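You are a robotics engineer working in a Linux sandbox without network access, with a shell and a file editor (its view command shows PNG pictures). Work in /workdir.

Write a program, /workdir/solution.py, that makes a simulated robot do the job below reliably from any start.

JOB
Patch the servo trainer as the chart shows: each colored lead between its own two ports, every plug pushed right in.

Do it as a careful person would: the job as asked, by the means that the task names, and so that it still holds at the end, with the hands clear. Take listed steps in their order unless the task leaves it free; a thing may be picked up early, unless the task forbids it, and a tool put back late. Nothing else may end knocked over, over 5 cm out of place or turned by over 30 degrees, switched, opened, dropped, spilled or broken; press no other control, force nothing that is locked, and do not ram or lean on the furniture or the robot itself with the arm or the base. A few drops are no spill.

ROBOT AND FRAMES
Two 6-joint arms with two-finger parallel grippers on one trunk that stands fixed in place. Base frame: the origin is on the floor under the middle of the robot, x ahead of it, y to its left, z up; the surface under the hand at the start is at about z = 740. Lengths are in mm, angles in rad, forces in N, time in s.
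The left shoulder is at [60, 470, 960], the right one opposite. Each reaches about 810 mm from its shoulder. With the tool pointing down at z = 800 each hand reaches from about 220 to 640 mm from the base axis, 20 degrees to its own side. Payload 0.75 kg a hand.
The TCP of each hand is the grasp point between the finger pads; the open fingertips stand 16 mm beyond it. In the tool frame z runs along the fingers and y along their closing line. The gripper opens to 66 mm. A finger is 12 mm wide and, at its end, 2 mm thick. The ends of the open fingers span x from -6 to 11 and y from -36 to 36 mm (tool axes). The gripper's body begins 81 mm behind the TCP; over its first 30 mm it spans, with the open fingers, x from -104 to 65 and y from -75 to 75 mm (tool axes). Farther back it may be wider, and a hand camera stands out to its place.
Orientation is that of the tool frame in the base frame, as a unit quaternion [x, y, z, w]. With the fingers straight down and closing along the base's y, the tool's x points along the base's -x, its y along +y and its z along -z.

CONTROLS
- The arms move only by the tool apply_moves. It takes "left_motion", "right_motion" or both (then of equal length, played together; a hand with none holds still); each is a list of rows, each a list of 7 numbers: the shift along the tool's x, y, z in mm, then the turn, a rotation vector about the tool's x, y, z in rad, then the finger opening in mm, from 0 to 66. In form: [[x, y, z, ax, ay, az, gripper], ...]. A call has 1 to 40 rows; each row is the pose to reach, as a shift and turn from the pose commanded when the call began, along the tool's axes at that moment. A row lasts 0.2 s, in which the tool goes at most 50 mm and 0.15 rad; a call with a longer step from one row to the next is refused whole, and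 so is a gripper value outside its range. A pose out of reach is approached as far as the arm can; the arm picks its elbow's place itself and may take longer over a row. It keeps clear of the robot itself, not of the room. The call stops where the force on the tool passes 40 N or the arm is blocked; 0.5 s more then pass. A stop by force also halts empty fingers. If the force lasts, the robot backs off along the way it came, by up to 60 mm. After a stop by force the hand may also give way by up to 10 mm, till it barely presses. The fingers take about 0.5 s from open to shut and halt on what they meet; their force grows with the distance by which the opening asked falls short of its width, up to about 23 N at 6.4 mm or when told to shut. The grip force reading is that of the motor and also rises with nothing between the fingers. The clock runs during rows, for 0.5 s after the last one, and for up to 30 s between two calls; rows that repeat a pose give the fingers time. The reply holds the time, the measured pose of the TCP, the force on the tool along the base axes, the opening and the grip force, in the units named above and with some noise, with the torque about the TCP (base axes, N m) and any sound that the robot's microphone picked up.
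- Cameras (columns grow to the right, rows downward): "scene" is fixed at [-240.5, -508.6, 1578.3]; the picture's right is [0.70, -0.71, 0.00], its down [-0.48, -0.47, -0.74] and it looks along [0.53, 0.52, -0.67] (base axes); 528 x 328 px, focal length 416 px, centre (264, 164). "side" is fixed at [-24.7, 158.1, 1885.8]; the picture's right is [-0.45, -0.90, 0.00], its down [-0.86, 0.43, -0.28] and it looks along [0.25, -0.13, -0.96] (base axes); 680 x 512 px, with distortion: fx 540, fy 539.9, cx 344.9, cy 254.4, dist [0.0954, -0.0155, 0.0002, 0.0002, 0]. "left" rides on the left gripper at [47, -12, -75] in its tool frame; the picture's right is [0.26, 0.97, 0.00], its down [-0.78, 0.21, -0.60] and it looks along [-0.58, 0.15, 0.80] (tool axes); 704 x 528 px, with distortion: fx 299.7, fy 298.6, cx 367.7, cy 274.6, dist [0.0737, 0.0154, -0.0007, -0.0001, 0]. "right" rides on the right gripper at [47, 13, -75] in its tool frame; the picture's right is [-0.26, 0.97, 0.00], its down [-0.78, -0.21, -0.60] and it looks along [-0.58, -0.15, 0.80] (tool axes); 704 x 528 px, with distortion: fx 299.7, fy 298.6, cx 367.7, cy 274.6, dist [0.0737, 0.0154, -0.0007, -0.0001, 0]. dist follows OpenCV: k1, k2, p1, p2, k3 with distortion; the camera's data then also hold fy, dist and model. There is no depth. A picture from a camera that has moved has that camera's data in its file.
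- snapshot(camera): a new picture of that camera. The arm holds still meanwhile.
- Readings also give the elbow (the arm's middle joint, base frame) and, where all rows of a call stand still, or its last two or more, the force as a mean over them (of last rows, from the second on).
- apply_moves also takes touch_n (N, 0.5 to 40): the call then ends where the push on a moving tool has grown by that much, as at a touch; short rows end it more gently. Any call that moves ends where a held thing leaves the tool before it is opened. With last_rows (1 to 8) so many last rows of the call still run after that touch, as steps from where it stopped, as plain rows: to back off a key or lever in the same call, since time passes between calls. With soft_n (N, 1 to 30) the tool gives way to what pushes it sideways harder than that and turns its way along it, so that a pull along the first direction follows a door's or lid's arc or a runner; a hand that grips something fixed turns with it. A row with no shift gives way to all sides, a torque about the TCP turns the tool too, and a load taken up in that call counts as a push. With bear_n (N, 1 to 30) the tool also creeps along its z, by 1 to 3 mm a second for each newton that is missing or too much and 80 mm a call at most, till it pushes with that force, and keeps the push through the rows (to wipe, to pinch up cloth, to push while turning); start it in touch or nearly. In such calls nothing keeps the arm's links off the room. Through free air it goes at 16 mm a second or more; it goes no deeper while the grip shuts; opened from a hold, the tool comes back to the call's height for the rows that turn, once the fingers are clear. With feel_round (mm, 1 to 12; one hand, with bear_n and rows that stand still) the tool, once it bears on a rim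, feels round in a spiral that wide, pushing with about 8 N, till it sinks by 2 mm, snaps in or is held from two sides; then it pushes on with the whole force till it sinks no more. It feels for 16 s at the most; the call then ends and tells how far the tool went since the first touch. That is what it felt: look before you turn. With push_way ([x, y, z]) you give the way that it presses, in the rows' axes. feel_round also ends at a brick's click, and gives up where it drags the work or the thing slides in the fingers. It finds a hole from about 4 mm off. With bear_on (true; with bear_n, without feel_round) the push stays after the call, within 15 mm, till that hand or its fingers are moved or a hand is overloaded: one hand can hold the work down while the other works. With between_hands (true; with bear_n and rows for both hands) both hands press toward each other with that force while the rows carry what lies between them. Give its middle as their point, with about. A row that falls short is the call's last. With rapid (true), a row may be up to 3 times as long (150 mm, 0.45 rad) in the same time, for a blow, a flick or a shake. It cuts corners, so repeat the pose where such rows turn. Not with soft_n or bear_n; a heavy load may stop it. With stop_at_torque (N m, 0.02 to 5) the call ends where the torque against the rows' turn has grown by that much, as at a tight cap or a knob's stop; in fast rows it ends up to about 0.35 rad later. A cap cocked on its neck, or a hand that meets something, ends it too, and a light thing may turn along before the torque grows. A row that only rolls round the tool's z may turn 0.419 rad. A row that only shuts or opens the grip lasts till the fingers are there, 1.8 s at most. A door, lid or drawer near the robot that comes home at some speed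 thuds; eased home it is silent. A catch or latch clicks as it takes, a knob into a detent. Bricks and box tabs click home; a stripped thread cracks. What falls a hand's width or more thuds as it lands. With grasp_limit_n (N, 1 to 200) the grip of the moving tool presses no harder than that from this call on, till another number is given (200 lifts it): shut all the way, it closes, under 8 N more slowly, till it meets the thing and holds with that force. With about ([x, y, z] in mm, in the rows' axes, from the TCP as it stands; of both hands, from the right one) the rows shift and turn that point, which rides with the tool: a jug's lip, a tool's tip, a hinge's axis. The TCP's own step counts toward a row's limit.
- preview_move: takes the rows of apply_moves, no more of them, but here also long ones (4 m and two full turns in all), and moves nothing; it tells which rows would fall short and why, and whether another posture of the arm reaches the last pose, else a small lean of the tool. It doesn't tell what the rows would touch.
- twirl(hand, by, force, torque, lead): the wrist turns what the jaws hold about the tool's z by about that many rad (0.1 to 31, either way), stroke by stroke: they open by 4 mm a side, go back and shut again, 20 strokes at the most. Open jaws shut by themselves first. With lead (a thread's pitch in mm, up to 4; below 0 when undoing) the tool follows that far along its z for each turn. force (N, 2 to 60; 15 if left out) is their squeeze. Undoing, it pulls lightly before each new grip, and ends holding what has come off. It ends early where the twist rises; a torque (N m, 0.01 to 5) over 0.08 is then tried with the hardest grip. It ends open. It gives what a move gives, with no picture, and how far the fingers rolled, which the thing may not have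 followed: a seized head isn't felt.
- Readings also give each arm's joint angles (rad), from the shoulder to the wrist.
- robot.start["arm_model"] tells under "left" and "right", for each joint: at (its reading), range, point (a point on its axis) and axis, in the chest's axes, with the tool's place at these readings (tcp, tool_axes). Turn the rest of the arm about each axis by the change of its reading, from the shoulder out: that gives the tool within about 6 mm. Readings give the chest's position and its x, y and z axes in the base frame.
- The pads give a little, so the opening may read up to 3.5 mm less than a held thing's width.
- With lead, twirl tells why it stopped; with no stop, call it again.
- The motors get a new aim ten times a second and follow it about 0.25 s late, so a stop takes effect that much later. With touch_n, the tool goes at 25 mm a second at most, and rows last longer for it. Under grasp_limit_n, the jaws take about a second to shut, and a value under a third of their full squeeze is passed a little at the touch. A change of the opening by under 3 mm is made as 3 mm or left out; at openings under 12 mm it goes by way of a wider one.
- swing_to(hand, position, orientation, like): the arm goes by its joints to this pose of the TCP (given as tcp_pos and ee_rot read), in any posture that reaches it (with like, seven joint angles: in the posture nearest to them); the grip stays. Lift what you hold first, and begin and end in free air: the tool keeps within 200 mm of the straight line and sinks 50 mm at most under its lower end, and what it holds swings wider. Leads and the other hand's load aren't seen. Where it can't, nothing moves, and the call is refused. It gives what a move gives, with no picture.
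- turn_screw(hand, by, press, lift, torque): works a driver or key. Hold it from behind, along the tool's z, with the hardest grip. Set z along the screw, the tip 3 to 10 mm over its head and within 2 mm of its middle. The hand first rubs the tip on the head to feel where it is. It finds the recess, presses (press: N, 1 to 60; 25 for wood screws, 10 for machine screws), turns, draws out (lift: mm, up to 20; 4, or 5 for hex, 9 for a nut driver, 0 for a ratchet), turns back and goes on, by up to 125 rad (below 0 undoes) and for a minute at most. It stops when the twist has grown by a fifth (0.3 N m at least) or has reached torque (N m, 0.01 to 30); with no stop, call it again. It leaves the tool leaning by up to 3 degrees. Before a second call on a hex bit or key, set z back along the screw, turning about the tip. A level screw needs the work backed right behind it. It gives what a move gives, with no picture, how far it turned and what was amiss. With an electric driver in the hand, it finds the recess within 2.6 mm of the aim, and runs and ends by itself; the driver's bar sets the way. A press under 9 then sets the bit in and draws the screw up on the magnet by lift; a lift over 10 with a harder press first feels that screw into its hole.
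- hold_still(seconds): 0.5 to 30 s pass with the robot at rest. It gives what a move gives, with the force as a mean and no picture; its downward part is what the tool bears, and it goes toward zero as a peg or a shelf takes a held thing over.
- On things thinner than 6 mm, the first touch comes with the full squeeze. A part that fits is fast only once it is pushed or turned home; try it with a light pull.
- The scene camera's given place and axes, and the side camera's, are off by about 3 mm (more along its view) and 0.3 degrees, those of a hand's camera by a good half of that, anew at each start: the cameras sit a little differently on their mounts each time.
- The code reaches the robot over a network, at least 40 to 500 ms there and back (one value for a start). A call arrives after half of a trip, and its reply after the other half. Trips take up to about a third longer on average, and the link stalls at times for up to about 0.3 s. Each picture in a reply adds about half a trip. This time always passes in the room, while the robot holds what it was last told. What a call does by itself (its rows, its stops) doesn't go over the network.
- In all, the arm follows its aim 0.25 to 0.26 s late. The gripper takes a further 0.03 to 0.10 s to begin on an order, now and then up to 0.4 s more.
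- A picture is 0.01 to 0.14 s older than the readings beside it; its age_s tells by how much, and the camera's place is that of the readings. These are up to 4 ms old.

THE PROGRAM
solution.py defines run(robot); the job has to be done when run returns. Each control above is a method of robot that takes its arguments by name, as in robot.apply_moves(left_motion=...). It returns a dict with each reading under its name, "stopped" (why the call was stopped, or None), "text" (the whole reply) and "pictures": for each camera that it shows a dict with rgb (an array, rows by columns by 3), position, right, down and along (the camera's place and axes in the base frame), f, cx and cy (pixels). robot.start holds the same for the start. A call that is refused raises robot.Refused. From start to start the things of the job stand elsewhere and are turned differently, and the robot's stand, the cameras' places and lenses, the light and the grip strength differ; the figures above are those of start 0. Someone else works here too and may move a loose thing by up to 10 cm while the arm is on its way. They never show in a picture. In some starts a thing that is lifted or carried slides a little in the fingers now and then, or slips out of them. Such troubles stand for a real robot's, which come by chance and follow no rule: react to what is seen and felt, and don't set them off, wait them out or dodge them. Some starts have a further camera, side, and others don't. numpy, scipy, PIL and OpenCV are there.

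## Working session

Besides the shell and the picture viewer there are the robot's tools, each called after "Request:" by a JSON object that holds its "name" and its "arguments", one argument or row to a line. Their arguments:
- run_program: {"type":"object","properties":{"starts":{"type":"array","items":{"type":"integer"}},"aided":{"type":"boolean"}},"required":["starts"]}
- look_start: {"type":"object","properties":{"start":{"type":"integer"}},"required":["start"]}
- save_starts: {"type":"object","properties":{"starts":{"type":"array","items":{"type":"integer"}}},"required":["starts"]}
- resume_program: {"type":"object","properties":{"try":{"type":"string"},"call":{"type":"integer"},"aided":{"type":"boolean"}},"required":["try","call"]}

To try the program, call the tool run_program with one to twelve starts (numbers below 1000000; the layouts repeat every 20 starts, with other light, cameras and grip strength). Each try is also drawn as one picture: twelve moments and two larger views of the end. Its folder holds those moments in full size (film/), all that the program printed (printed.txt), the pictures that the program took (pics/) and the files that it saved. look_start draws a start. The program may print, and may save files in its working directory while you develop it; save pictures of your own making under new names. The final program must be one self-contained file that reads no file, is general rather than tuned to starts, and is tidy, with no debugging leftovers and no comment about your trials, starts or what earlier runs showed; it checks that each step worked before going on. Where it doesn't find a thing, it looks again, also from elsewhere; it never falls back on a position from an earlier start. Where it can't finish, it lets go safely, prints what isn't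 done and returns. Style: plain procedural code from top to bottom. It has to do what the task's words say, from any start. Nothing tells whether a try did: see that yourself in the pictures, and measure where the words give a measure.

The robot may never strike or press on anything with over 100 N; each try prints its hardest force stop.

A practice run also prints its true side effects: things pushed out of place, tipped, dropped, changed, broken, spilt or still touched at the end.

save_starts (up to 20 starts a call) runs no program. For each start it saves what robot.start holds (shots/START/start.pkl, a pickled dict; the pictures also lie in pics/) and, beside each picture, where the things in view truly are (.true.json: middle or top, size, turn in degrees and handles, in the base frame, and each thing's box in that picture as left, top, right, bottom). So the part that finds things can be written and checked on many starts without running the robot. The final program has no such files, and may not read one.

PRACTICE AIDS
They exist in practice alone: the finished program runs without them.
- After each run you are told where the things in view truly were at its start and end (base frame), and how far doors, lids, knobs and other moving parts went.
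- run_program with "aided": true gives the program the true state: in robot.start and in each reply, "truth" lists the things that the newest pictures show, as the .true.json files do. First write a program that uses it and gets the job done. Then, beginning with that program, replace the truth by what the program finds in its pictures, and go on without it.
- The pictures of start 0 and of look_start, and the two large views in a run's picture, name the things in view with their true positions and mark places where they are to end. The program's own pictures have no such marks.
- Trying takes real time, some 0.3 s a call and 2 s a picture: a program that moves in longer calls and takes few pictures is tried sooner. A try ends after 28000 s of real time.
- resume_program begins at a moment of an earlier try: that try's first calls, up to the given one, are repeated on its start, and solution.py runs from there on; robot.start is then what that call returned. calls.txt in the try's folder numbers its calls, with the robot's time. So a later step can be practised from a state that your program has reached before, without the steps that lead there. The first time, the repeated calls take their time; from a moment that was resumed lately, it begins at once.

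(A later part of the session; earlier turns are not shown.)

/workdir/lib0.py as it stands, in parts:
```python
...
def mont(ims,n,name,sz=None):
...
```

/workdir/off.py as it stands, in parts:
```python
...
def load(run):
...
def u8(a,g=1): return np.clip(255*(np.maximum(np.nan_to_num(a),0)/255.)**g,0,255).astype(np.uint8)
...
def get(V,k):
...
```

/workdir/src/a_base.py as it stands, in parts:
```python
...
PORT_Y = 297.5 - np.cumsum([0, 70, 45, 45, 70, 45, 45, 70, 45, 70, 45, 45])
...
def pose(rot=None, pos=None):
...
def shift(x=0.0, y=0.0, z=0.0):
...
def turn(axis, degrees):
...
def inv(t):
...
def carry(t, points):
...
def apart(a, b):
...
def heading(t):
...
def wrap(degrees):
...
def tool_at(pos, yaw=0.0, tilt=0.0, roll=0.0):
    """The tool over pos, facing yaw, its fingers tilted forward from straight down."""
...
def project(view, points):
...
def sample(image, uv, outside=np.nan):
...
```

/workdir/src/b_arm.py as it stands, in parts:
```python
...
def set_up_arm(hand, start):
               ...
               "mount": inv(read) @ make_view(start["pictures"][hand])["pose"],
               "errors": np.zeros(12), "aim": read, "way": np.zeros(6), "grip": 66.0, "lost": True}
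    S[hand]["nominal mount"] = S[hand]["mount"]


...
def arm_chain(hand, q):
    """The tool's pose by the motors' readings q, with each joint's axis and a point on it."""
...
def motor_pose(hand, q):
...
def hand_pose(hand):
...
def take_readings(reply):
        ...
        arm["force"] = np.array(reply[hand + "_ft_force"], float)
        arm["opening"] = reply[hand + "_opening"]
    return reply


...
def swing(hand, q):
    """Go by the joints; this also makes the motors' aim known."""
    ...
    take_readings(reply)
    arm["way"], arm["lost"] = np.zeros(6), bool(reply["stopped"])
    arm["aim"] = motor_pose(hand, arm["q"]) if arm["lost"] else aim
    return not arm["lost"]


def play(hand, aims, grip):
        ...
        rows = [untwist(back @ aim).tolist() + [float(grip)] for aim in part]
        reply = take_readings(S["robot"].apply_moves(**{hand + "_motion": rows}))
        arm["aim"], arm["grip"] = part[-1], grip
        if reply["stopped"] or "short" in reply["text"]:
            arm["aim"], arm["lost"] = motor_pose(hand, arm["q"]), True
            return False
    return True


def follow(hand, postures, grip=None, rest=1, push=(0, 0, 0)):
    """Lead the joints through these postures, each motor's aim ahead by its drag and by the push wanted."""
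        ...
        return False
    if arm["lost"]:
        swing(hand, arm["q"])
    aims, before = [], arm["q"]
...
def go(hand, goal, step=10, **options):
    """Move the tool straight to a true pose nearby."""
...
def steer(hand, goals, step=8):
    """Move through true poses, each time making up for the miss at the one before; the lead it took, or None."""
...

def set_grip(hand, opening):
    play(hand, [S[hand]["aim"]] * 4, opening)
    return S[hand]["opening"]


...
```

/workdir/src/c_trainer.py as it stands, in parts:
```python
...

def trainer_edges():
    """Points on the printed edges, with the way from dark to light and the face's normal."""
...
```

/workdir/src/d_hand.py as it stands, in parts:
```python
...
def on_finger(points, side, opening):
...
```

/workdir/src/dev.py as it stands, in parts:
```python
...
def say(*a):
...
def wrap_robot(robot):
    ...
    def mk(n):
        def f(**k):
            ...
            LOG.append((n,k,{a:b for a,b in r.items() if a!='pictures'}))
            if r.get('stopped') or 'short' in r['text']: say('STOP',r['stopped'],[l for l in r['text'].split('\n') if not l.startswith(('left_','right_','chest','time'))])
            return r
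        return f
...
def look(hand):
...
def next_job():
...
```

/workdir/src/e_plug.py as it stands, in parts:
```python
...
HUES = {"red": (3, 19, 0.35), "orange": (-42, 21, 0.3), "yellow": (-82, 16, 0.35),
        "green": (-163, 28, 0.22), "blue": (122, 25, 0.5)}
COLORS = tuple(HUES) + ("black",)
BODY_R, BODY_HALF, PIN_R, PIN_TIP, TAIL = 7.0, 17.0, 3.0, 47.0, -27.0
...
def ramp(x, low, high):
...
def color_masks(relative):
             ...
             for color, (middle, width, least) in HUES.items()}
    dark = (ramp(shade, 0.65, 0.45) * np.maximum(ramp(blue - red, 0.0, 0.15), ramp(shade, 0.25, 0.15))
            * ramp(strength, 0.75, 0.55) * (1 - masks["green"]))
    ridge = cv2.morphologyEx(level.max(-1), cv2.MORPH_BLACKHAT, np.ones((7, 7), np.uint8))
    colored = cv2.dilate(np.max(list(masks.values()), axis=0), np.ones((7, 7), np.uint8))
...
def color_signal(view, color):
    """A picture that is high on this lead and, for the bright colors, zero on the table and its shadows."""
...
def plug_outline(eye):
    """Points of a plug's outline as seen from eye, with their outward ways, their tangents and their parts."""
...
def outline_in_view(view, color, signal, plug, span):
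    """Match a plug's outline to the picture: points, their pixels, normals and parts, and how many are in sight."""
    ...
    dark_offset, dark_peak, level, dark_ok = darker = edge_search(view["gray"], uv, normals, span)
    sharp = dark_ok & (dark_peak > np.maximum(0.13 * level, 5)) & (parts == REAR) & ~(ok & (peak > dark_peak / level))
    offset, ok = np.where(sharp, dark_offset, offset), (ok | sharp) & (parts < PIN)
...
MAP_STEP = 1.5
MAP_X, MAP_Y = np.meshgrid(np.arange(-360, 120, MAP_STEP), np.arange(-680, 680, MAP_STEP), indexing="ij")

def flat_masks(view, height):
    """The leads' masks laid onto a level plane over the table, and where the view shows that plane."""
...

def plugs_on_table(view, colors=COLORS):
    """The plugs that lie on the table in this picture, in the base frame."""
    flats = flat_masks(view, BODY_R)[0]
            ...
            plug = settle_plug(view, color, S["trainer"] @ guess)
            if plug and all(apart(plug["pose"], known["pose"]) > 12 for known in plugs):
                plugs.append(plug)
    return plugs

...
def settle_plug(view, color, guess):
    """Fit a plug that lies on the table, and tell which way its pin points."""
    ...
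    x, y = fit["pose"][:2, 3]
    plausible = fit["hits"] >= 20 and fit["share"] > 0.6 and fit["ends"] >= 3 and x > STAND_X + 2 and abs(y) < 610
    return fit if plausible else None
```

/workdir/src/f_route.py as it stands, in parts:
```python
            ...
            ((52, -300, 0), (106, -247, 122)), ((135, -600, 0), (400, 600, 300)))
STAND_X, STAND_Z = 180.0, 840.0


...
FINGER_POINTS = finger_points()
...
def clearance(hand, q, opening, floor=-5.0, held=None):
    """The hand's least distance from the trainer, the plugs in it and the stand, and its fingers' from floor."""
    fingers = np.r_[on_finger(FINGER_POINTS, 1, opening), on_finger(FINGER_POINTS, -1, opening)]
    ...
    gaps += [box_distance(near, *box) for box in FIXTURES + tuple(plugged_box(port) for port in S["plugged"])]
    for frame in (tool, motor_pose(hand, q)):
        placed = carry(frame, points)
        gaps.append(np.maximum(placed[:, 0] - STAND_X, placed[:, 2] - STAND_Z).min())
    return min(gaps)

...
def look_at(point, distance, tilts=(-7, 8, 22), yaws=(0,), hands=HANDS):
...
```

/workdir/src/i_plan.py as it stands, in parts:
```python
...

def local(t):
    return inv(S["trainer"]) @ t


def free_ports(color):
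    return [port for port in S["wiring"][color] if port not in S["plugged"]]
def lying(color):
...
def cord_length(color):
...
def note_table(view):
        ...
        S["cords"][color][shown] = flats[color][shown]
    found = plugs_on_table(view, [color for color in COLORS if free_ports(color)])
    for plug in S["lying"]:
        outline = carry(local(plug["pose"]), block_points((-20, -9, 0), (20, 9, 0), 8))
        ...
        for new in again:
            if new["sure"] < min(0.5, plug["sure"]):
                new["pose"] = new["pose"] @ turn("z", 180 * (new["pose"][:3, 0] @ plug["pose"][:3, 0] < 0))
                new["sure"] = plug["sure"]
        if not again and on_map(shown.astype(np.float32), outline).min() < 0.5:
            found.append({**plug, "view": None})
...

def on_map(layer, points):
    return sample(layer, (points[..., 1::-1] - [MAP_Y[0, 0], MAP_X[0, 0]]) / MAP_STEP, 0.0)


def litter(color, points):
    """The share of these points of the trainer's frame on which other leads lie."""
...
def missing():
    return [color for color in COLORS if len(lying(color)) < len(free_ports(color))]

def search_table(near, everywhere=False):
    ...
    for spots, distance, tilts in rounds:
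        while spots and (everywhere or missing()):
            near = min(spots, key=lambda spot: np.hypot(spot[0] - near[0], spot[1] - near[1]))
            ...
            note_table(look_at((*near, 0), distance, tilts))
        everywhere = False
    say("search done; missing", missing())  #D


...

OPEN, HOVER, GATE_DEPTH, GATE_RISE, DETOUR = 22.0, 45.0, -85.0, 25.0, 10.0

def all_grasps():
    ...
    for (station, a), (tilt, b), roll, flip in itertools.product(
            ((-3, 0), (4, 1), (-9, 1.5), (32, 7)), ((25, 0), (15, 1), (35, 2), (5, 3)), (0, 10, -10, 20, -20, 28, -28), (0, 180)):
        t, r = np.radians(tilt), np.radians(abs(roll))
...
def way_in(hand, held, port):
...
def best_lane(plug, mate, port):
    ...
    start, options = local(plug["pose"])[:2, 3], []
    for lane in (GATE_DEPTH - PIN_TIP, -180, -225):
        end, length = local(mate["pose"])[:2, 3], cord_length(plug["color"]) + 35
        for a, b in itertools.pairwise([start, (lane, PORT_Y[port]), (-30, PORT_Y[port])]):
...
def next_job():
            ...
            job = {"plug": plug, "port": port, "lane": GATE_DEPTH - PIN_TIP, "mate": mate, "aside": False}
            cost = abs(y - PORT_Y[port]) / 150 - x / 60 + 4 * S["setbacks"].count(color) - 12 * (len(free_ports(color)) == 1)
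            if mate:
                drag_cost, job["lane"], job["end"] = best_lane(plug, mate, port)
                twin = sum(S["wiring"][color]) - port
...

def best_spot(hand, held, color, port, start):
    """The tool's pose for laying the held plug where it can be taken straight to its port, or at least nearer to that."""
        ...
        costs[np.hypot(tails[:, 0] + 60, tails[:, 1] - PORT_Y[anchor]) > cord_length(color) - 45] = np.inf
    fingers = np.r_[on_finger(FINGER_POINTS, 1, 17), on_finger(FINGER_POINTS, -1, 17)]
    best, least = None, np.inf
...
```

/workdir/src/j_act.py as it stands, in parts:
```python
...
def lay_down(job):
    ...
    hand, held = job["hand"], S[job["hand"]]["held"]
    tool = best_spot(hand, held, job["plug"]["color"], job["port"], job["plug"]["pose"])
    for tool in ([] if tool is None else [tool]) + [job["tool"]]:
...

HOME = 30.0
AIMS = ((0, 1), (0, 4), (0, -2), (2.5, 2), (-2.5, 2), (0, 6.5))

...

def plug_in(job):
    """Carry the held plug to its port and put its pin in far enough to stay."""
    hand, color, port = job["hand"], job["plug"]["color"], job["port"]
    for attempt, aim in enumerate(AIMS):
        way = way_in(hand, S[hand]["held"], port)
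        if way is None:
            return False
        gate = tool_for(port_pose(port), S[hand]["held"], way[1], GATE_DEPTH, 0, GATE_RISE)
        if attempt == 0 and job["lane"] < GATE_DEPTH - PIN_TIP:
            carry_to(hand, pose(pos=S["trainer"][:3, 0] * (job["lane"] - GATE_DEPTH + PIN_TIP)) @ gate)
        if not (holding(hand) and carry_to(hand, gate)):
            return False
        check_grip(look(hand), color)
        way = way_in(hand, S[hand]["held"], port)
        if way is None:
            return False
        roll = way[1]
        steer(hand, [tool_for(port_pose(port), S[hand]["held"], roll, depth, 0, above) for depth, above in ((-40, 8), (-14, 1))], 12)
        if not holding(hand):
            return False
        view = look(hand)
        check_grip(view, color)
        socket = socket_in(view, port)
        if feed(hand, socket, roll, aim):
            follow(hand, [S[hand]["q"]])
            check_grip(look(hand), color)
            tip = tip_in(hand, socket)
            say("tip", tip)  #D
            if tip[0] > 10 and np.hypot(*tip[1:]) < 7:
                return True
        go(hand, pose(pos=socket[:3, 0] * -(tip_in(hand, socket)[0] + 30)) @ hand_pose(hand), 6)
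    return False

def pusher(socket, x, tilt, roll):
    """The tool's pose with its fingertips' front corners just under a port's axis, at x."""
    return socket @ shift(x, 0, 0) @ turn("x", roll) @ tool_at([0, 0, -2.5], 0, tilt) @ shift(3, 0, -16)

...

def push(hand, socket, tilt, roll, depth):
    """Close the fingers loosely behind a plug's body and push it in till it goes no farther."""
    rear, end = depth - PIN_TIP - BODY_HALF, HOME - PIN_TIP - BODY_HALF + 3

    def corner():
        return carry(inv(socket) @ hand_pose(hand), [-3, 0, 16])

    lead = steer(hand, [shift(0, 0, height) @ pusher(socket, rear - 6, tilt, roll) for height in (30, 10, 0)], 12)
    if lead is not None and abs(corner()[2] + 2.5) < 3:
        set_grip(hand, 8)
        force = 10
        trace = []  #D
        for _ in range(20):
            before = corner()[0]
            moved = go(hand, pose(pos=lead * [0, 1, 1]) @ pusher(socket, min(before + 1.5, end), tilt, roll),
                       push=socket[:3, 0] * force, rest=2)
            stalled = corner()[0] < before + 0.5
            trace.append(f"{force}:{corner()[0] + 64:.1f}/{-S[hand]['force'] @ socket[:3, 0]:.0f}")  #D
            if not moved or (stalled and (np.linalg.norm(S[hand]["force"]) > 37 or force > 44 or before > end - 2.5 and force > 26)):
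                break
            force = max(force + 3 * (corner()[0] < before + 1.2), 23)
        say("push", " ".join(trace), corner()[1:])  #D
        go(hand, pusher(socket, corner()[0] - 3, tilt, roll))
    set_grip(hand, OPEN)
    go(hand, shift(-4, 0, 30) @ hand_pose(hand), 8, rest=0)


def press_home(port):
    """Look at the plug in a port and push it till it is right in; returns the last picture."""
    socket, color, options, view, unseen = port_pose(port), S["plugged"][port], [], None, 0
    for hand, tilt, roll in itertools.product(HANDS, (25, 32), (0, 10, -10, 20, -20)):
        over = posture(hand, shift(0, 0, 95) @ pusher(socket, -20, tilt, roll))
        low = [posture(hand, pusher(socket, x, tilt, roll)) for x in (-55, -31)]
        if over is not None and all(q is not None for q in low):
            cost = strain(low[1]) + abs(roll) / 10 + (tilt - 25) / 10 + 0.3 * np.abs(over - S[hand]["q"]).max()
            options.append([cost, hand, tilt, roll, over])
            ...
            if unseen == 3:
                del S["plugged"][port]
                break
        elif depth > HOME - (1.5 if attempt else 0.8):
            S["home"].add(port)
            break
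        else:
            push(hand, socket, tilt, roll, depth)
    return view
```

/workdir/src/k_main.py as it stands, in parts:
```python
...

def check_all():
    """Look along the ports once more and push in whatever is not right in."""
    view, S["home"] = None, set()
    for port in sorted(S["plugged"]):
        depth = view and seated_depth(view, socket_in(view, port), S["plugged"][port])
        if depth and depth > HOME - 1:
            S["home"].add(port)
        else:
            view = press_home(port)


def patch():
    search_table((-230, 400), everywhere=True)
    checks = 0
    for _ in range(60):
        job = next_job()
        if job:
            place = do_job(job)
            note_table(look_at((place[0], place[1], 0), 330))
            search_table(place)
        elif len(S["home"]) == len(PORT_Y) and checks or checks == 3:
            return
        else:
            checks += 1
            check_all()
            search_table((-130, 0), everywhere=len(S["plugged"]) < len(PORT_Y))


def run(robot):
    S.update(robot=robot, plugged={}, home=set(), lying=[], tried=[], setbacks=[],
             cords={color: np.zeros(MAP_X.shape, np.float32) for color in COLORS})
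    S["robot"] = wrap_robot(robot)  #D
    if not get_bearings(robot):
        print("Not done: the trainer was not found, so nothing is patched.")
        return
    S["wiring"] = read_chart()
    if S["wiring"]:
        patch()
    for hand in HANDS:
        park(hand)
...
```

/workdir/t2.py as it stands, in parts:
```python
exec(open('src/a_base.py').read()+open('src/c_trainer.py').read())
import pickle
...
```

View /workdir/v/a.png

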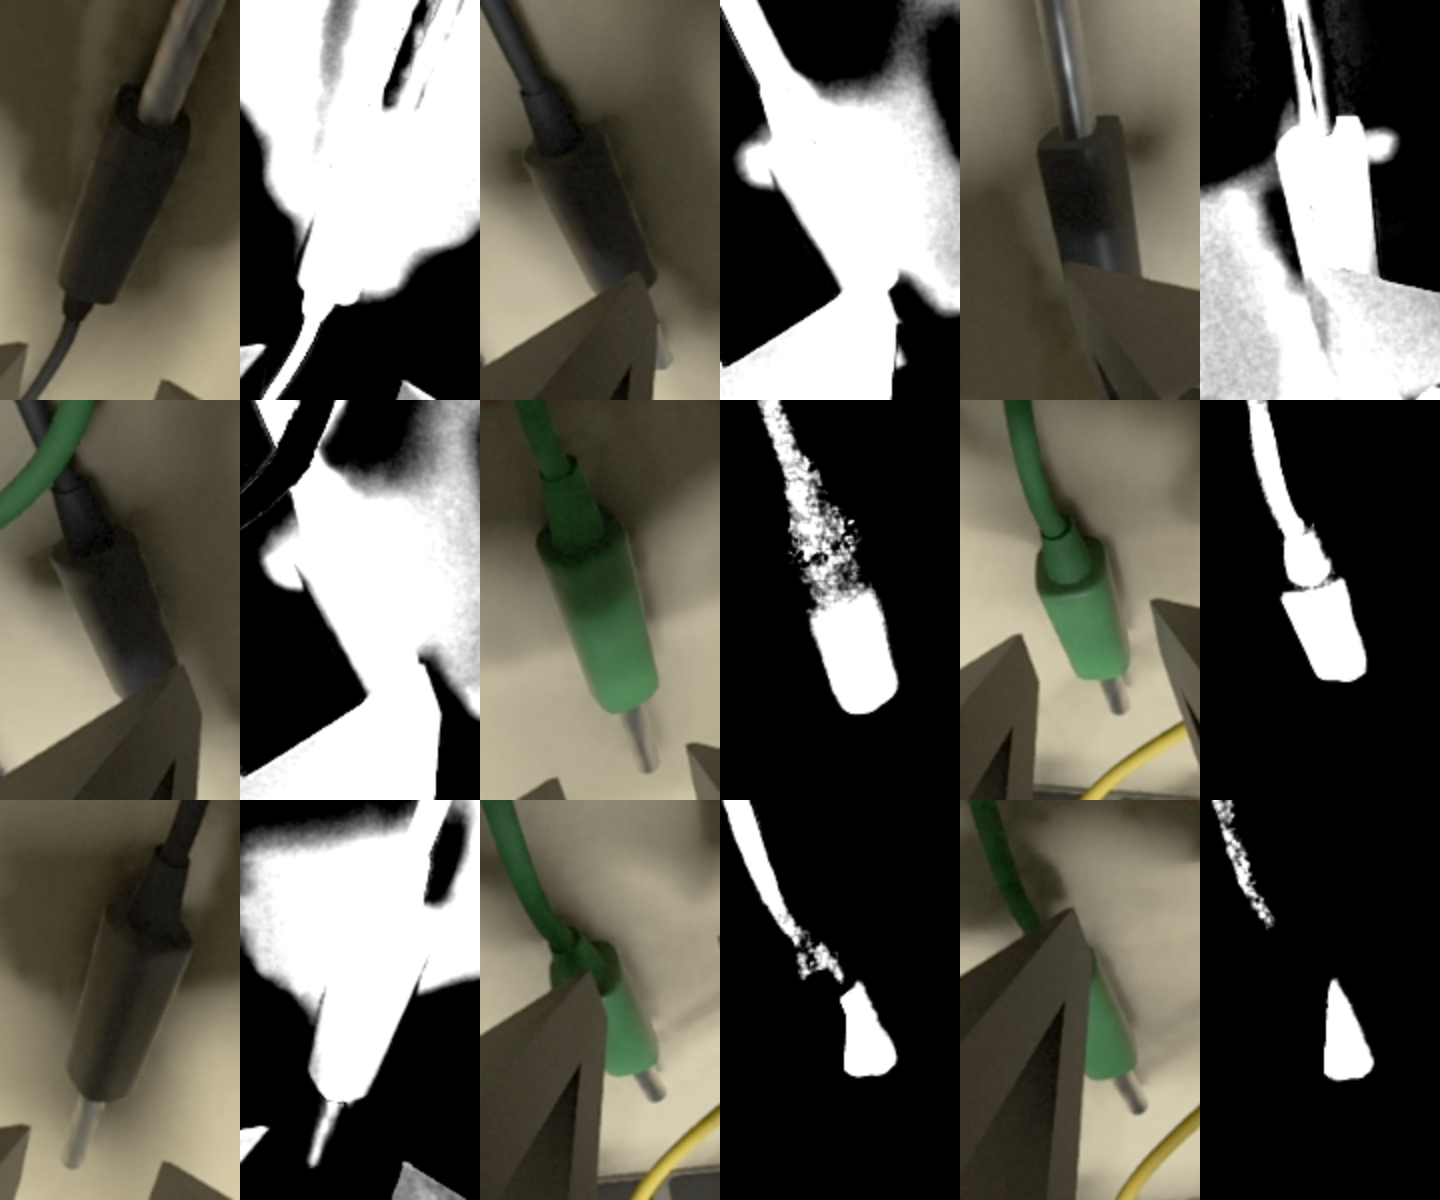

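```bash
cd /workdir; cat t21.py; python3 - <<'E'
s=open('src/e_plug.py').read()
s=s.replace('"green": (-163, 28, 0.22)','"green": (-156, 36, 0.22)')
s=s.replace('''    dark = (ramp(shade, 0.65, 0.45) * np.maximum(ramp(blue - red, 0.0, 0.15), ramp(shade, 0.25, 0.15))
            * ramp(strength, 0.75, 0.55) * (1 - masks["green"]))
''','''    hollow = cv2.morphologyEx(level[..., 0], cv2.MORPH_BLACKHAT, np.ones((45, 45), np.uint8))
    deep = ramp(shade, 0.25, 0.15) * ramp(hollow + blue - red, 0.1, 0.3)
    dark = (ramp(shade, 0.65, 0.45) * np.maximum(ramp(blue - red, 0.0, 0.15), deep)
            * ramp(strength, 0.75, 0.55) * (1 - masks["green"]))
''')
s=s.replace('~(ok & (peak > dark_peak / level))','~(ok & (peak * level > dark_peak))')
open('src/e_plug.py','w').write(s)
E
python3 t36.py 013_start23 '[184,317,318,382,435,645,264,290,672]' | grep -E "green|black"
```

```text
exec(open('off.py').read())
L=pickle.load(open('layouts.pkl','rb'))
for s in eval(sys.argv[1]):
    LOG,V=load(f'012_start{s}');l=L[s%20];F=np.r_[l['face'],740]
    tr={(c,i):np.array(p)-F for c in COLORS if c!='orange' for i,p in enumerate(l[c])};got={k:[] for k in tr};bad=[];ora=[];t0=time.time()
    for k,v in enumerate(V):
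        place_view(v)
        for p in plugs_on_table(v):
            T=inv(S['trainer'])@p['pose'];m=carry(T,[10,0,0])
            if p['color']=='orange':ora.append((k,m[:2].round(),round(heading(T))));continue
            key=min((q for q in tr if q[0]==p['color']),key=lambda q:np.linalg.norm(tr[q]-m));e=m-tr[key]
            if np.linalg.norm(e)>12:bad.append((k,p['color'],m.round(),p['hits'],round(p['share'],2),round(p['sure'],2),round(p['size'],1),p['pin'],p['ends'],round(np.linalg.norm(e))))
            else:got[key].append((k,e,p))
    print(s,round(time.time()-t0),'s')
    for key,g in got.items():print('  ',key,'survey',sum(k>=14 for k,_,_ in g),' '.join(f"{k}:({e[0]:.0f},{e[1]:.0f},{e[2]:.1f})" for k,e,p in g if p['size']>1.3))
    for b in bad:print('  BAD',b)
    print('  orange',len(ora),sorted({(int(o[1][1]//40),int(o[2]//40)) for o in ora}))
122 green (-52, -199, 6.8, -89) ['(-53,-198,6.9,-93)h45 s0.94 e23 r9 p12 t2 1.00']
156 green (-91, 136, 6.7, 54) ['(-92,136,6.7,54)h42 s0.89 e19 r4 p7 t5 0.85']
184 black (-192, 150, 7.0, -90) ['(-190,148,6.6,-95)h41 s0.95 e18 r9 p11 t0 0.50']
237 green (-113, 104, 6.8, 38) ['(-113,105,6.9,38)h43 s0.96 e21 r7 p7 t5 0.92']
264 black (-193, 151, 7.1, -91) ['(-190,148,6.6,-95)h42 s1.00 e18 r8 p7 t0 0.50']
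290 green (-110, 116, 6.7, 45) ['(-111,117,6.8,45)h31 s0.66 e18 r7 p11 t5 0.69']
317 black (-231, 72, 7.1, 81) ['(-230,71,7.0,80)h25 s0.66 e12 r8 p7 t4 0.26']
318 black (-231, 72, 7.1, 81) []
344 green (-101, 134, 6.8, 51) ['(-103,134,6.8,50)h44 s0.92 e20 r5 p13 t5 0.95']
382 black (-230, 71, 7.1, 85) []
435 green (-155, 43, 6.9, -2) ['(-156,44,6.9,-2)h32 s0.67 e11 r0 p4 t0 0.90']
488 green (-149, 49, 6.9, 11) ['(-150,50,6.8,10)h47 s1.00 e23 r8 p11 t5 0.90']
551 green (-143, 58, 6.9, 21) ['(-142,59,6.8,22)h44 s0.92 e21 r6 p4 t4 1.00']
645 green (-133, 61, 6.8, 25) ['(-135,62,6.8,25)h32 s0.70 e18 r7 p11 t5 0.61']
672 black (-136, 230, 7.1, 64) ['(-136,228,7.1,62)h29 s0.60 e11 r2 p10 t4 0.50']
727 green (-133, 60, 6.8, 25) []
783 green (-133, 60, 6.8, 25) []
```

View /workdir/v/a.png

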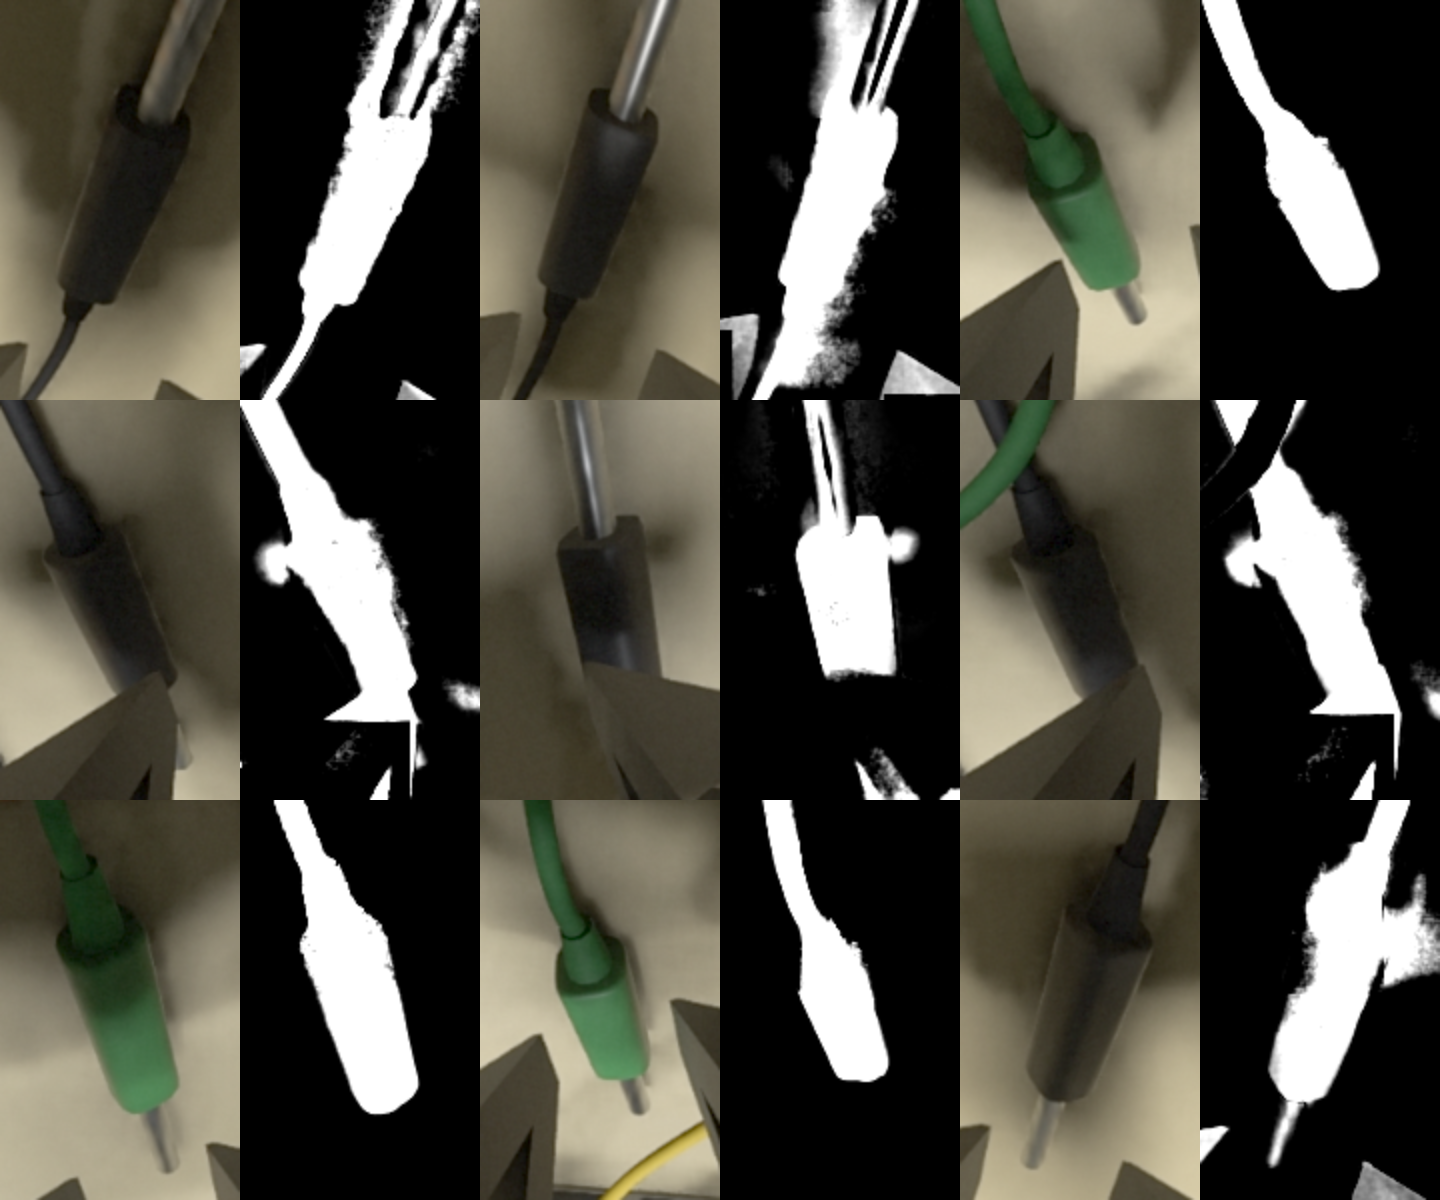

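```bash
cd /workdir; cat > t37.py <<'E'
exec(open('off.py').read())
LOG,V=load(sys.argv[1]);ims=[]
for k,c in eval(sys.argv[2]):
    v=get(V,k);ps=plugs_on_table(v,[c])
    if not ps:print(k,'none');continue
    P=max(ps,key=lambda p:p['size'])['pose'];pts,outs,ways,parts=plug_outline((inv(P)@v['pose'])[:3,3]);uv=project(v,carry(P,pts))
    x0,y0=np.maximum(uv.mean(0)-[45,80],0).astype(int);z=4;sig=color_signal(v,c)
    for src in (u8(v['rgb'],.5),np.dstack([u8(128+sig*200)]*3)):
        im=cv2.resize(src[y0:y0+150,x0:x0+90],None,fx=z,fy=z,interpolation=cv2.INTER_CUBIC)
        _,t,_,_,_=outline_in_view(v,c,sig,P,3)
        for ps,cc in((uv,(0,255,255)),(t,(255,0,255))):
            for p in ps:cv2.circle(im,tuple(((p-[x0,y0]+.5)*z-.5).round().astype(int).tolist()),1,cc,-1)
        ims.append(im)
mont(ims,4,'v/a.png')
E
python3 t37.py 013_start23 "[(435,'green'),(290,'green'),(645,'green'),(672,'black')]"
```

```text
(no output)
```

View /workdir/v/a.png

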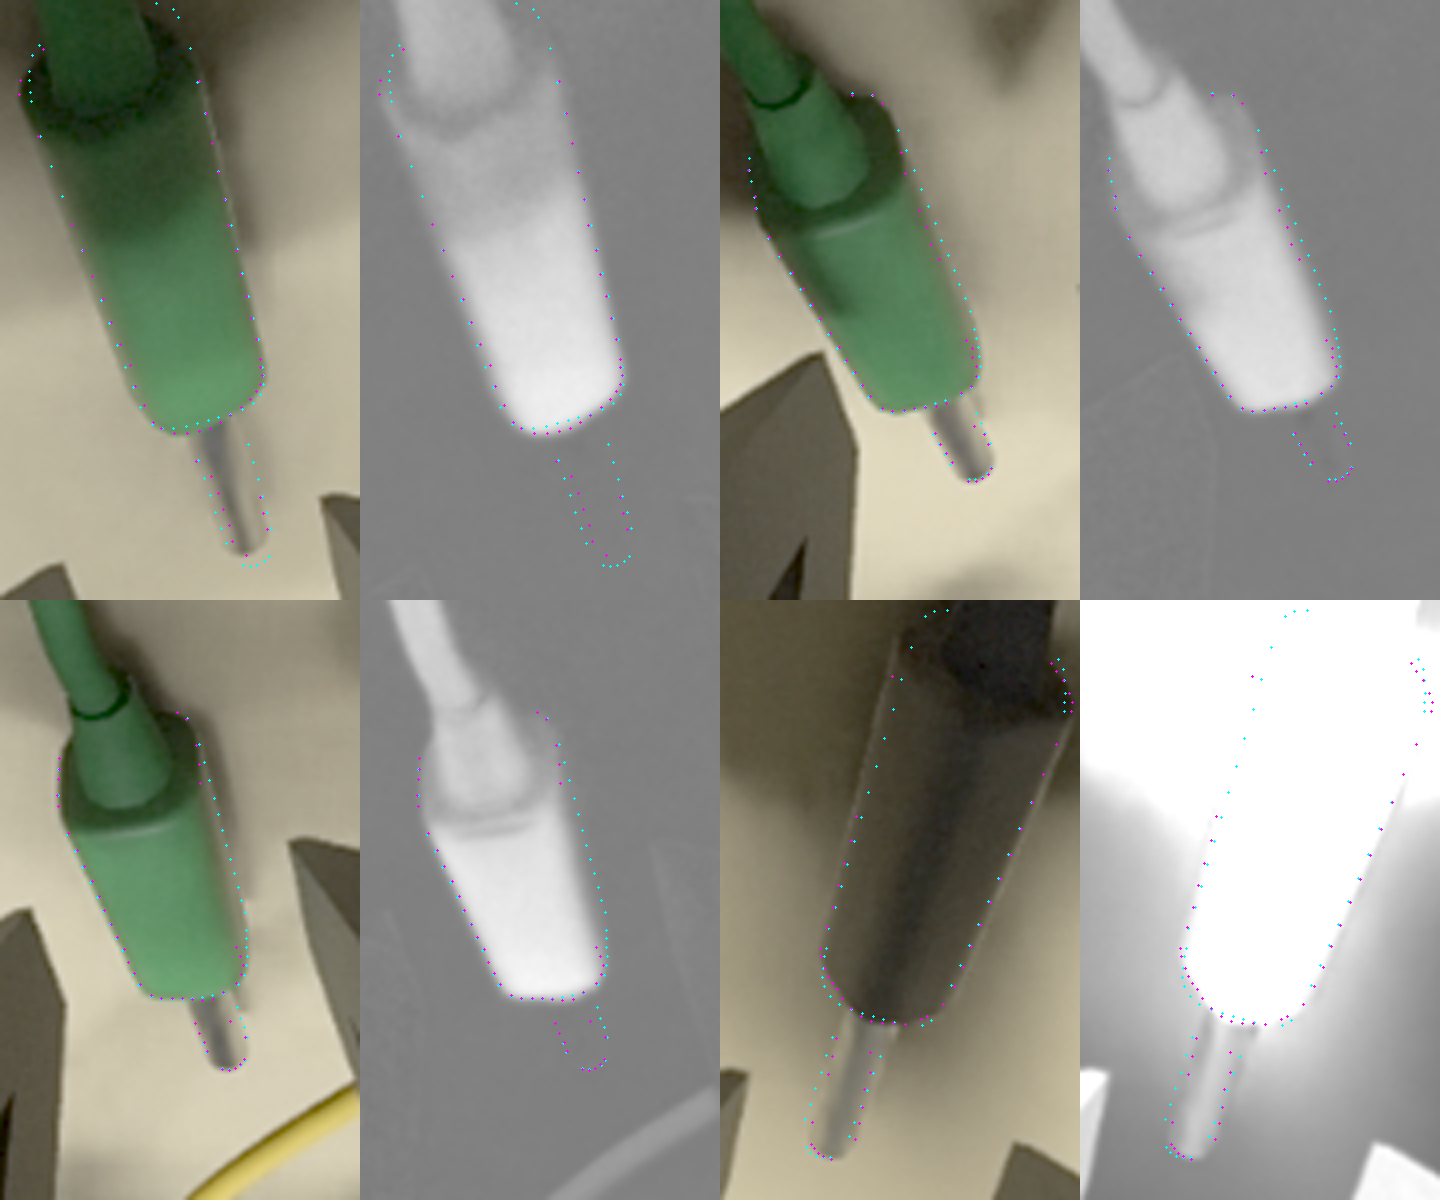

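```bash
cd /workdir; python3 - <<'E'
def edit(f,*pairs):
    s=open(f).read()
    for a,b in pairs:
        assert s.count(a)==1,(f,a,s.count(a));s=s.replace(a,b)
    open(f,'w').write(s)
def between(f,a,b,new):
    s=open(f).read();i=s.index(a);j=s.index(b,i) if b else len(s);open(f,'w').write(s[:i]+new+s[j:])
import inspect
open('ed.py','w').write('''def edit(f,*pairs):
    f='/workdir/src/'+f;s=open(f).read()
    for a,b in pairs:
        assert s.count(a)==1,(f,a,s.count(a));s=s.replace(a,b)
    open(f,'w').write(s)
def between(f,a,b,new):
    f='/workdir/src/'+f;s=open(f).read();i=s.index(a);j=s.index(b,i) if b else len(s);open(f,'w').write(s[:i]+new+s[j:])
''')
from ed import edit,between
edit('b_arm.py',
('''"errors": np.zeros(12), "aim": read, "way": np.zeros(6), "grip": 66.0, "lost": True}''','''"errors": np.zeros(12), "aim": read, "way": np.zeros(6), "grip": 66.0}'''),
('''        arm["opening"] = reply[hand + "_opening"]
''','''        arm["opening"] = reply[hand + "_opening"]
    S["heard"] = str(reply.get("heard", ""))
'''),
('''    arm["way"], arm["lost"] = np.zeros(6), bool(reply["stopped"])
    arm["aim"] = motor_pose(hand, arm["q"]) if arm["lost"] else aim
    return not arm["lost"]''','''    arm["way"], arm["aim"] = np.zeros(6), motor_pose(hand, arm["q"]) if reply["stopped"] else aim
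    S["aim known"] = None if reply["stopped"] else hand
    return not reply["stopped"]'''),
('''        reply = take_readings(S["robot"].apply_moves(**{hand + "_motion": rows}))
''','''        try:
            reply = take_readings(S["robot"].apply_moves(**{hand + "_motion": rows}))
        except S["robot"].Refused as refusal:
            say("rows refused", refusal)  #D
            return False
'''),
('''            arm["aim"], arm["lost"] = motor_pose(hand, arm["q"]), True''','''            arm["aim"], S["aim known"] = motor_pose(hand, arm["q"]), None'''),
('''    if arm["lost"]:
        swing''','''    if S["aim known"] != hand:
        swing'''),
('''def set_grip(hand, opening):
''','''def set_grip(hand, opening):
    if S["aim known"] != hand:
        swing(hand, S[hand]["q"])
'''))
edit('f_route.py',
('STAND_X, STAND_Z = 180.0, 840.0','STAND_X, STAND_Z = 180.0, 840.0\nHAND_Y, ELBOW_Y, ELBOW_X = 600.0, 520.0, -130.0'),
('''    for frame in (tool, motor_pose(hand, q)):
        placed = carry(frame, points)
        gaps.append(np.maximum(placed[:, 0] - STAND_X, placed[:, 2] - STAND_Z).min())
    return min(gaps)''','''    by_motors, _, (_, _, elbow, *_) = arm_chain(hand, q)
    for frame in (tool, by_motors):
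        placed = carry(frame, points)
        gaps += [np.maximum(placed[:, 0] - STAND_X, placed[:, 2] - STAND_Z).min(), HAND_Y - np.abs(placed[:, 1]).max()]
    return min(gaps + [ELBOW_Y - abs(elbow[1]), elbow[0] - ELBOW_X])'''),
('''"""The hand's least distance from the trainer, the plugs in it and the stand, and its fingers' from floor."""''','''"""The arm's least distance from the trainer, its plugs, the stand and the walls, and its fingers' from floor."""'''))
edit('e_plug.py',
('''def plugs_on_table(view, colors=COLORS):
    """The plugs that lie on the table in this picture, in the base frame."""''','''def plugs_on_table(view, colors=COLORS, known=()):
    """The plugs that lie on the table in this picture, in the base frame; the known ones are looked for in their places too."""'''),
('''            if plug and all(apart(plug["pose"], known["pose"]) > 12 for known in plugs):
                plugs.append(plug)
    return plugs''','''            if plug and all(apart(plug["pose"], other["pose"]) > 12 for other in plugs):
                plugs.append(plug)
    for old in known:
        if all(apart(old["pose"], other["pose"]) > 12 for other in plugs):
            if on_map(flats[old["color"]], carry(local(old["pose"]), np.c_[body, 0 * body[:, 0]])).mean() > 0.3:
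                plugs += filter(None, [settle_plug(view, old["color"], old["pose"])])
    return plugs'''),
('''def flat_masks(view, height):''','''def on_map(layer, points):
    return sample(layer, (points[..., 1::-1] - [MAP_Y[0, 0], MAP_X[0, 0]]) / MAP_STEP, 0.0)


def flat_masks(view, height):'''),
('''fit["share"] > 0.6 and fit["ends"] >= 3 and''','''fit["share"] > (0.5 if size > 1.6 else 0.62) and fit["ends"] >= 4 and'''))
edit('c_trainer.py',('''def trainer_edges():''','''def local(t):
    return inv(S["trainer"]) @ t


def trainer_edges():'''))
edit('i_plan.py',
('''def local(t):
    return inv(S["trainer"]) @ t


''',''),
('''def on_map(layer, points):
    return sample(layer, (points[..., 1::-1] - [MAP_Y[0, 0], MAP_X[0, 0]]) / MAP_STEP, 0.0)


''',''),
('''if free_ports(color)])
    for plug''','''if free_ports(color)], S["lying"])
    for plug'''),
('''            if new["sure"] < min(0.5, plug["sure"]):
                new["pose"] = new["pose"] @ turn("z", 180 * (new["pose"][:3, 0] @ plug["pose"][:3, 0] < 0))
                new["sure"] = plug["sure"]
''','''            vote = new["sure"] + 0.8 * plug["sure"] * (new["pose"][:3, 0] @ plug["pose"][:3, 0])
            new.update(pose=new["pose"] @ turn("z", 180 * (vote < 0)), sure=min(abs(vote), 1.0))
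'''),
('''    return [color for color in COLORS if len(lying(color)) < len(free_ports(color))]''','''    return {color for color in COLORS if len(lying(color)) < len(free_ports(color))}'''),
('''(everywhere or missing()):''','''(everywhere or missing() - S["sought"]):'''),
('''        everywhere = False
''','''        everywhere = False
    S["sought"] = missing()
'''),
('''22.0, 45.0, -85.0, 25.0, 10.0''','''22.0, 45.0, -60.0, 25.0, 10.0'''),
('((25, 0), (15, 1), (35, 2), (5, 3))','((25, 0), (15, 0.5), (35, 4), (5, 3))'),
('''    for lane in (GATE_DEPTH - PIN_TIP, -180, -225):
''','''    for lane in np.arange(GATE_DEPTH - PIN_TIP, STAND_X + 115 - S["trainer"][0, 3], -50):
'''),
('''- 12 * (len(free_ports(color)) == 1)
''','''- 12 * (len(free_ports(color)) == 1)
            cost -= 6 * ramp(plug["pose"][0, 3], STAND_X + 80, STAND_X + 40)
'''))
between('i_plan.py','def best_spot','    fingers = np.r_[on_finger(FINGER_POINTS, 1, 17)','''def best_spot(hand, held, job):
    """The tool's pose for laying the held plug where it can be taken straight to its port, or at least nearer to that."""
    color, port, start = job["plug"]["color"], job["port"], local(hand_pose(hand) @ held)
    grid = np.array(list(itertools.product((-110, -135, -160, -190), range(-440, 441, 40), range(-150, 181, 30))), float)
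    costs = (spot_cost(color, grid) + np.hypot(*(grid[:, :2] - start[:2, 3]).T) / 100
             + np.abs(grid[:, 1] - PORT_Y[port]) / 150 + np.abs(wrap(grid[:, 2] - heading(start))) / 45)
    tails = grid[:, :2] + TAIL * np.c_[np.cos(np.radians(grid[:, 2])), np.sin(np.radians(grid[:, 2]))]
    for anchor in set(S["wiring"][color]) & set(S["plugged"]):
        costs[np.hypot(tails[:, 0] + 60, tails[:, 1] - PORT_Y[anchor]) > cord_length(color) - 45] = np.inf
    if job["mate"]:
        mate = local(job["mate"]["pose"])[:2, 3]
        x, y = (grid[:, :2] - mate).T
        costs += np.maximum(np.abs(wrap(grid[:, 2] - np.degrees(np.arctan2(y, x)))) - 30, 0) / 10
        costs += np.maximum(np.linalg.norm(start[:2, 3] - mate) - np.hypot(x, y), 0) / 20
''')
edit('j_act.py',
('''best_spot(hand, held, job["plug"]["color"], job["port"], job["plug"]["pose"])''','best_spot(hand, held, job)'))
between('j_act.py','def plug_in','def pusher','''def plug_in(job):
    """Carry the held plug to its port and put its pin in far enough to stay."""
    hand, color, port = job["hand"], job["plug"]["color"], job["port"]
    socket, way = port_pose(port), way_in(hand, S[hand]["held"], port)
    for depth in sorted({job["lane"] + PIN_TIP, GATE_DEPTH}):
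        if not (way and carry_to(hand, tool_for(socket, S[hand]["held"], way[1], depth, 0, GATE_RISE))):
            return False
    check_grip(look(hand), color)
    for attempt, aim in enumerate(AIMS):
        way = way_in(hand, S[hand]["held"], port)
        if way is None:
            return False
        stations = ((-14, 1),) if attempt else ((-32, 6), (-14, 1))
        steer(hand, [tool_for(socket, S[hand]["held"], way[1], depth, 0, above) for depth, above in stations], 10)
        if not holding(hand):
            return False
        view = look(hand)
        check_grip(view, color)
        socket = socket_in(view, port)
        if feed(hand, socket, way[1], aim):
            follow(hand, [S[hand]["q"]])
            check_grip(look(hand), color)
            tip = tip_in(hand, socket)
            say("tip", tip)  #D
            if tip[0] > 10 and np.hypot(*tip[1:]) < 7:
                return True
        go(hand, pose(pos=socket[:3, 0] * -(tip_in(hand, socket)[0] + 18)) @ hand_pose(hand), 6)
    return False


''')
edit('j_act.py',('tool_at([0, 0, -2.5], 0, tilt)','tool_at([0, 0, PUSH_Z], 0, tilt)'),('HOME = 30.0\n','HOME, PUSH_Z = 30.0, -3.5\n'))
between('j_act.py','def push(','def press_home','''def push(hand, socket, tilt, roll, depth):
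    """Close the fingers loosely behind a plug's body and push ever harder till it snaps home or goes no farther."""
    rear, end = depth - PIN_TIP - BODY_HALF, HOME - PIN_TIP - BODY_HALF + 3
    snapped, force = False, 0

    def corner():
        return carry(inv(socket) @ hand_pose(hand), [-3, 0, 16]) - [0, 0, PUSH_Z]

    lead = steer(hand, [shift(0, 0, height) @ pusher(socket, rear - 5, tilt, roll) for height in (30, 10, 3, 0)], 12)
    if lead is not None and np.hypot(*corner()[1:]) < 3:
        set_grip(hand, 8)
        trace = []  #D
        for _ in range(32):
            before = corner()[0]
            moved = go(hand, pose(pos=lead * [0, 1, 1]) @ pusher(socket, min(before + 2.5, end), tilt, roll),
                       push=socket[:3, 0] * force)
            snapped, gain = "snap" in S["heard"], corner()[0] - before
            trace.append(f"{force}:{corner()[0] + 64:.1f}/{-S[hand]['force'] @ socket[:3, 0]:.0f}/{corner()[2]:.0f}")  #D
            if snapped or not moved or np.hypot(*corner()[1:]) > 5 or corner()[0] > end + 1:
                break
            if gain < 0.5 and (np.linalg.norm(S[hand]["force"]) > 37 or force > 44 or before > end - 2.5 and force > 26):
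                break
            force += (5 if force < 20 else 3) * (gain < 1)
        say("push", snapped, " ".join(trace), corner()[1:])  #D
        go(hand, pose(pos=socket[:3, 0] * -2) @ hand_pose(hand))
    set_grip(hand, OPEN)
    go(hand, shift(-4, 0, 30) @ hand_pose(hand), 8, rest=0)
    return snapped


def is_home(port, depth):
    return depth is not None and depth > HOME - (2.0 if port in S["snapped"] else 0.7)


''')
edit('j_act.py',('''        elif depth > HOME - (1.5 if attempt else 0.8):
            S["home"].add(port)
            break
        else:
            push(hand, socket, tilt, roll, depth)
''','''        elif is_home(port, depth):
            S["home"].add(port)
            break
        elif push(hand, socket, tilt, roll, depth):
            S["snapped"].add(port)
            return None
'''),('''returns the last picture."""''','''returns the last picture if nothing moved after it."""'''),
('''                del S["plugged"][port]
''','''                del S["plugged"][port]
                S["snapped"].discard(port)
'''))
between('k_main.py','def check_all','    S["robot"] = wrap_robot','''def check_all():
    """Look along the ports and push in whatever is not right in."""
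    view = None
    for port in sorted(set(S["plugged"]) - S["home"]):
        if view and is_home(port, seated_depth(view, socket_in(view, port), S["plugged"][port])):
            S["home"].add(port)
        else:
            view = press_home(port)


def patch():
    checks = 0
    for _ in range(50):
        job = next_job()
        if job:
            S["home"] = set()
            place = do_job(job)
            if len(S["plugged"]) < len(PORT_Y):
                note_table(look_at((place[0], place[1], 0), 330))
                search_table(place)
        elif len(S["home"]) == len(PORT_Y) or checks == 3:
            return
        else:
            checks += 1
            check_all()
            S["sought"] = set()
            search_table((-130, 0), everywhere=len(S["plugged"]) < len(PORT_Y))


def run(robot):
    S.update({"robot": robot, "aim known": None, "plugged": {}, "snapped": set(), "home": set(), "lying": [],
              "sought": set(), "tried": [], "setbacks": [],
              "cords": {color: np.zeros(MAP_X.shape, np.float32) for color in COLORS}})
''')
edit('k_main.py',('''    if S["wiring"]:
        patch()''','''    if S["wiring"]:
        search_table((-230, 400), everywhere=True)
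        patch()'''))
edit('dev.py',("            if r.get('stopped') or","            if 'thud' in str(r.get('heard','')): say('THUD',r['heard'])\n            if r.get('stopped') or"),
("say('STOP',r['stopped'],[l for l in r['text'].split('\\n') if not l.startswith(('left_','right_','chest','time'))])","say('STOP',r['stopped'],[l for l in r['text'].split('\\n') if not l.startswith(('left_','right_','chest','time','left j','right j','stop'))])"))
E
grep -n "lost" src/*.py; python3 -c "
import pickle
L,V,S=pickle.load(open('runs/013_start23/log.pkl','rb'));print(repr(L[378][2]['heard']))"; ./mk.sh; time python3 t21.py '[27,29,36]' | grep -E "BAD| s$|survey 0|orange" | cut -c1-200
```

```text
'snap'
1693 solution.py
27 10 s
  BAD (11, 'yellow', array([ -81., -228.,    7.]), 30, 0.62, np.float32(0.0), np.float64(0.9), 6, 16, 37)
  orange 15 [(-8, -3), (10, 2)]
29 12 s
  orange 9 [(-8, -3), (10, 2)]
36 9 s
  orange 6 [(-10, -3), (8, 2)]
real	0m32.185s
user	0m39.249s
sys	0m0.832s
```

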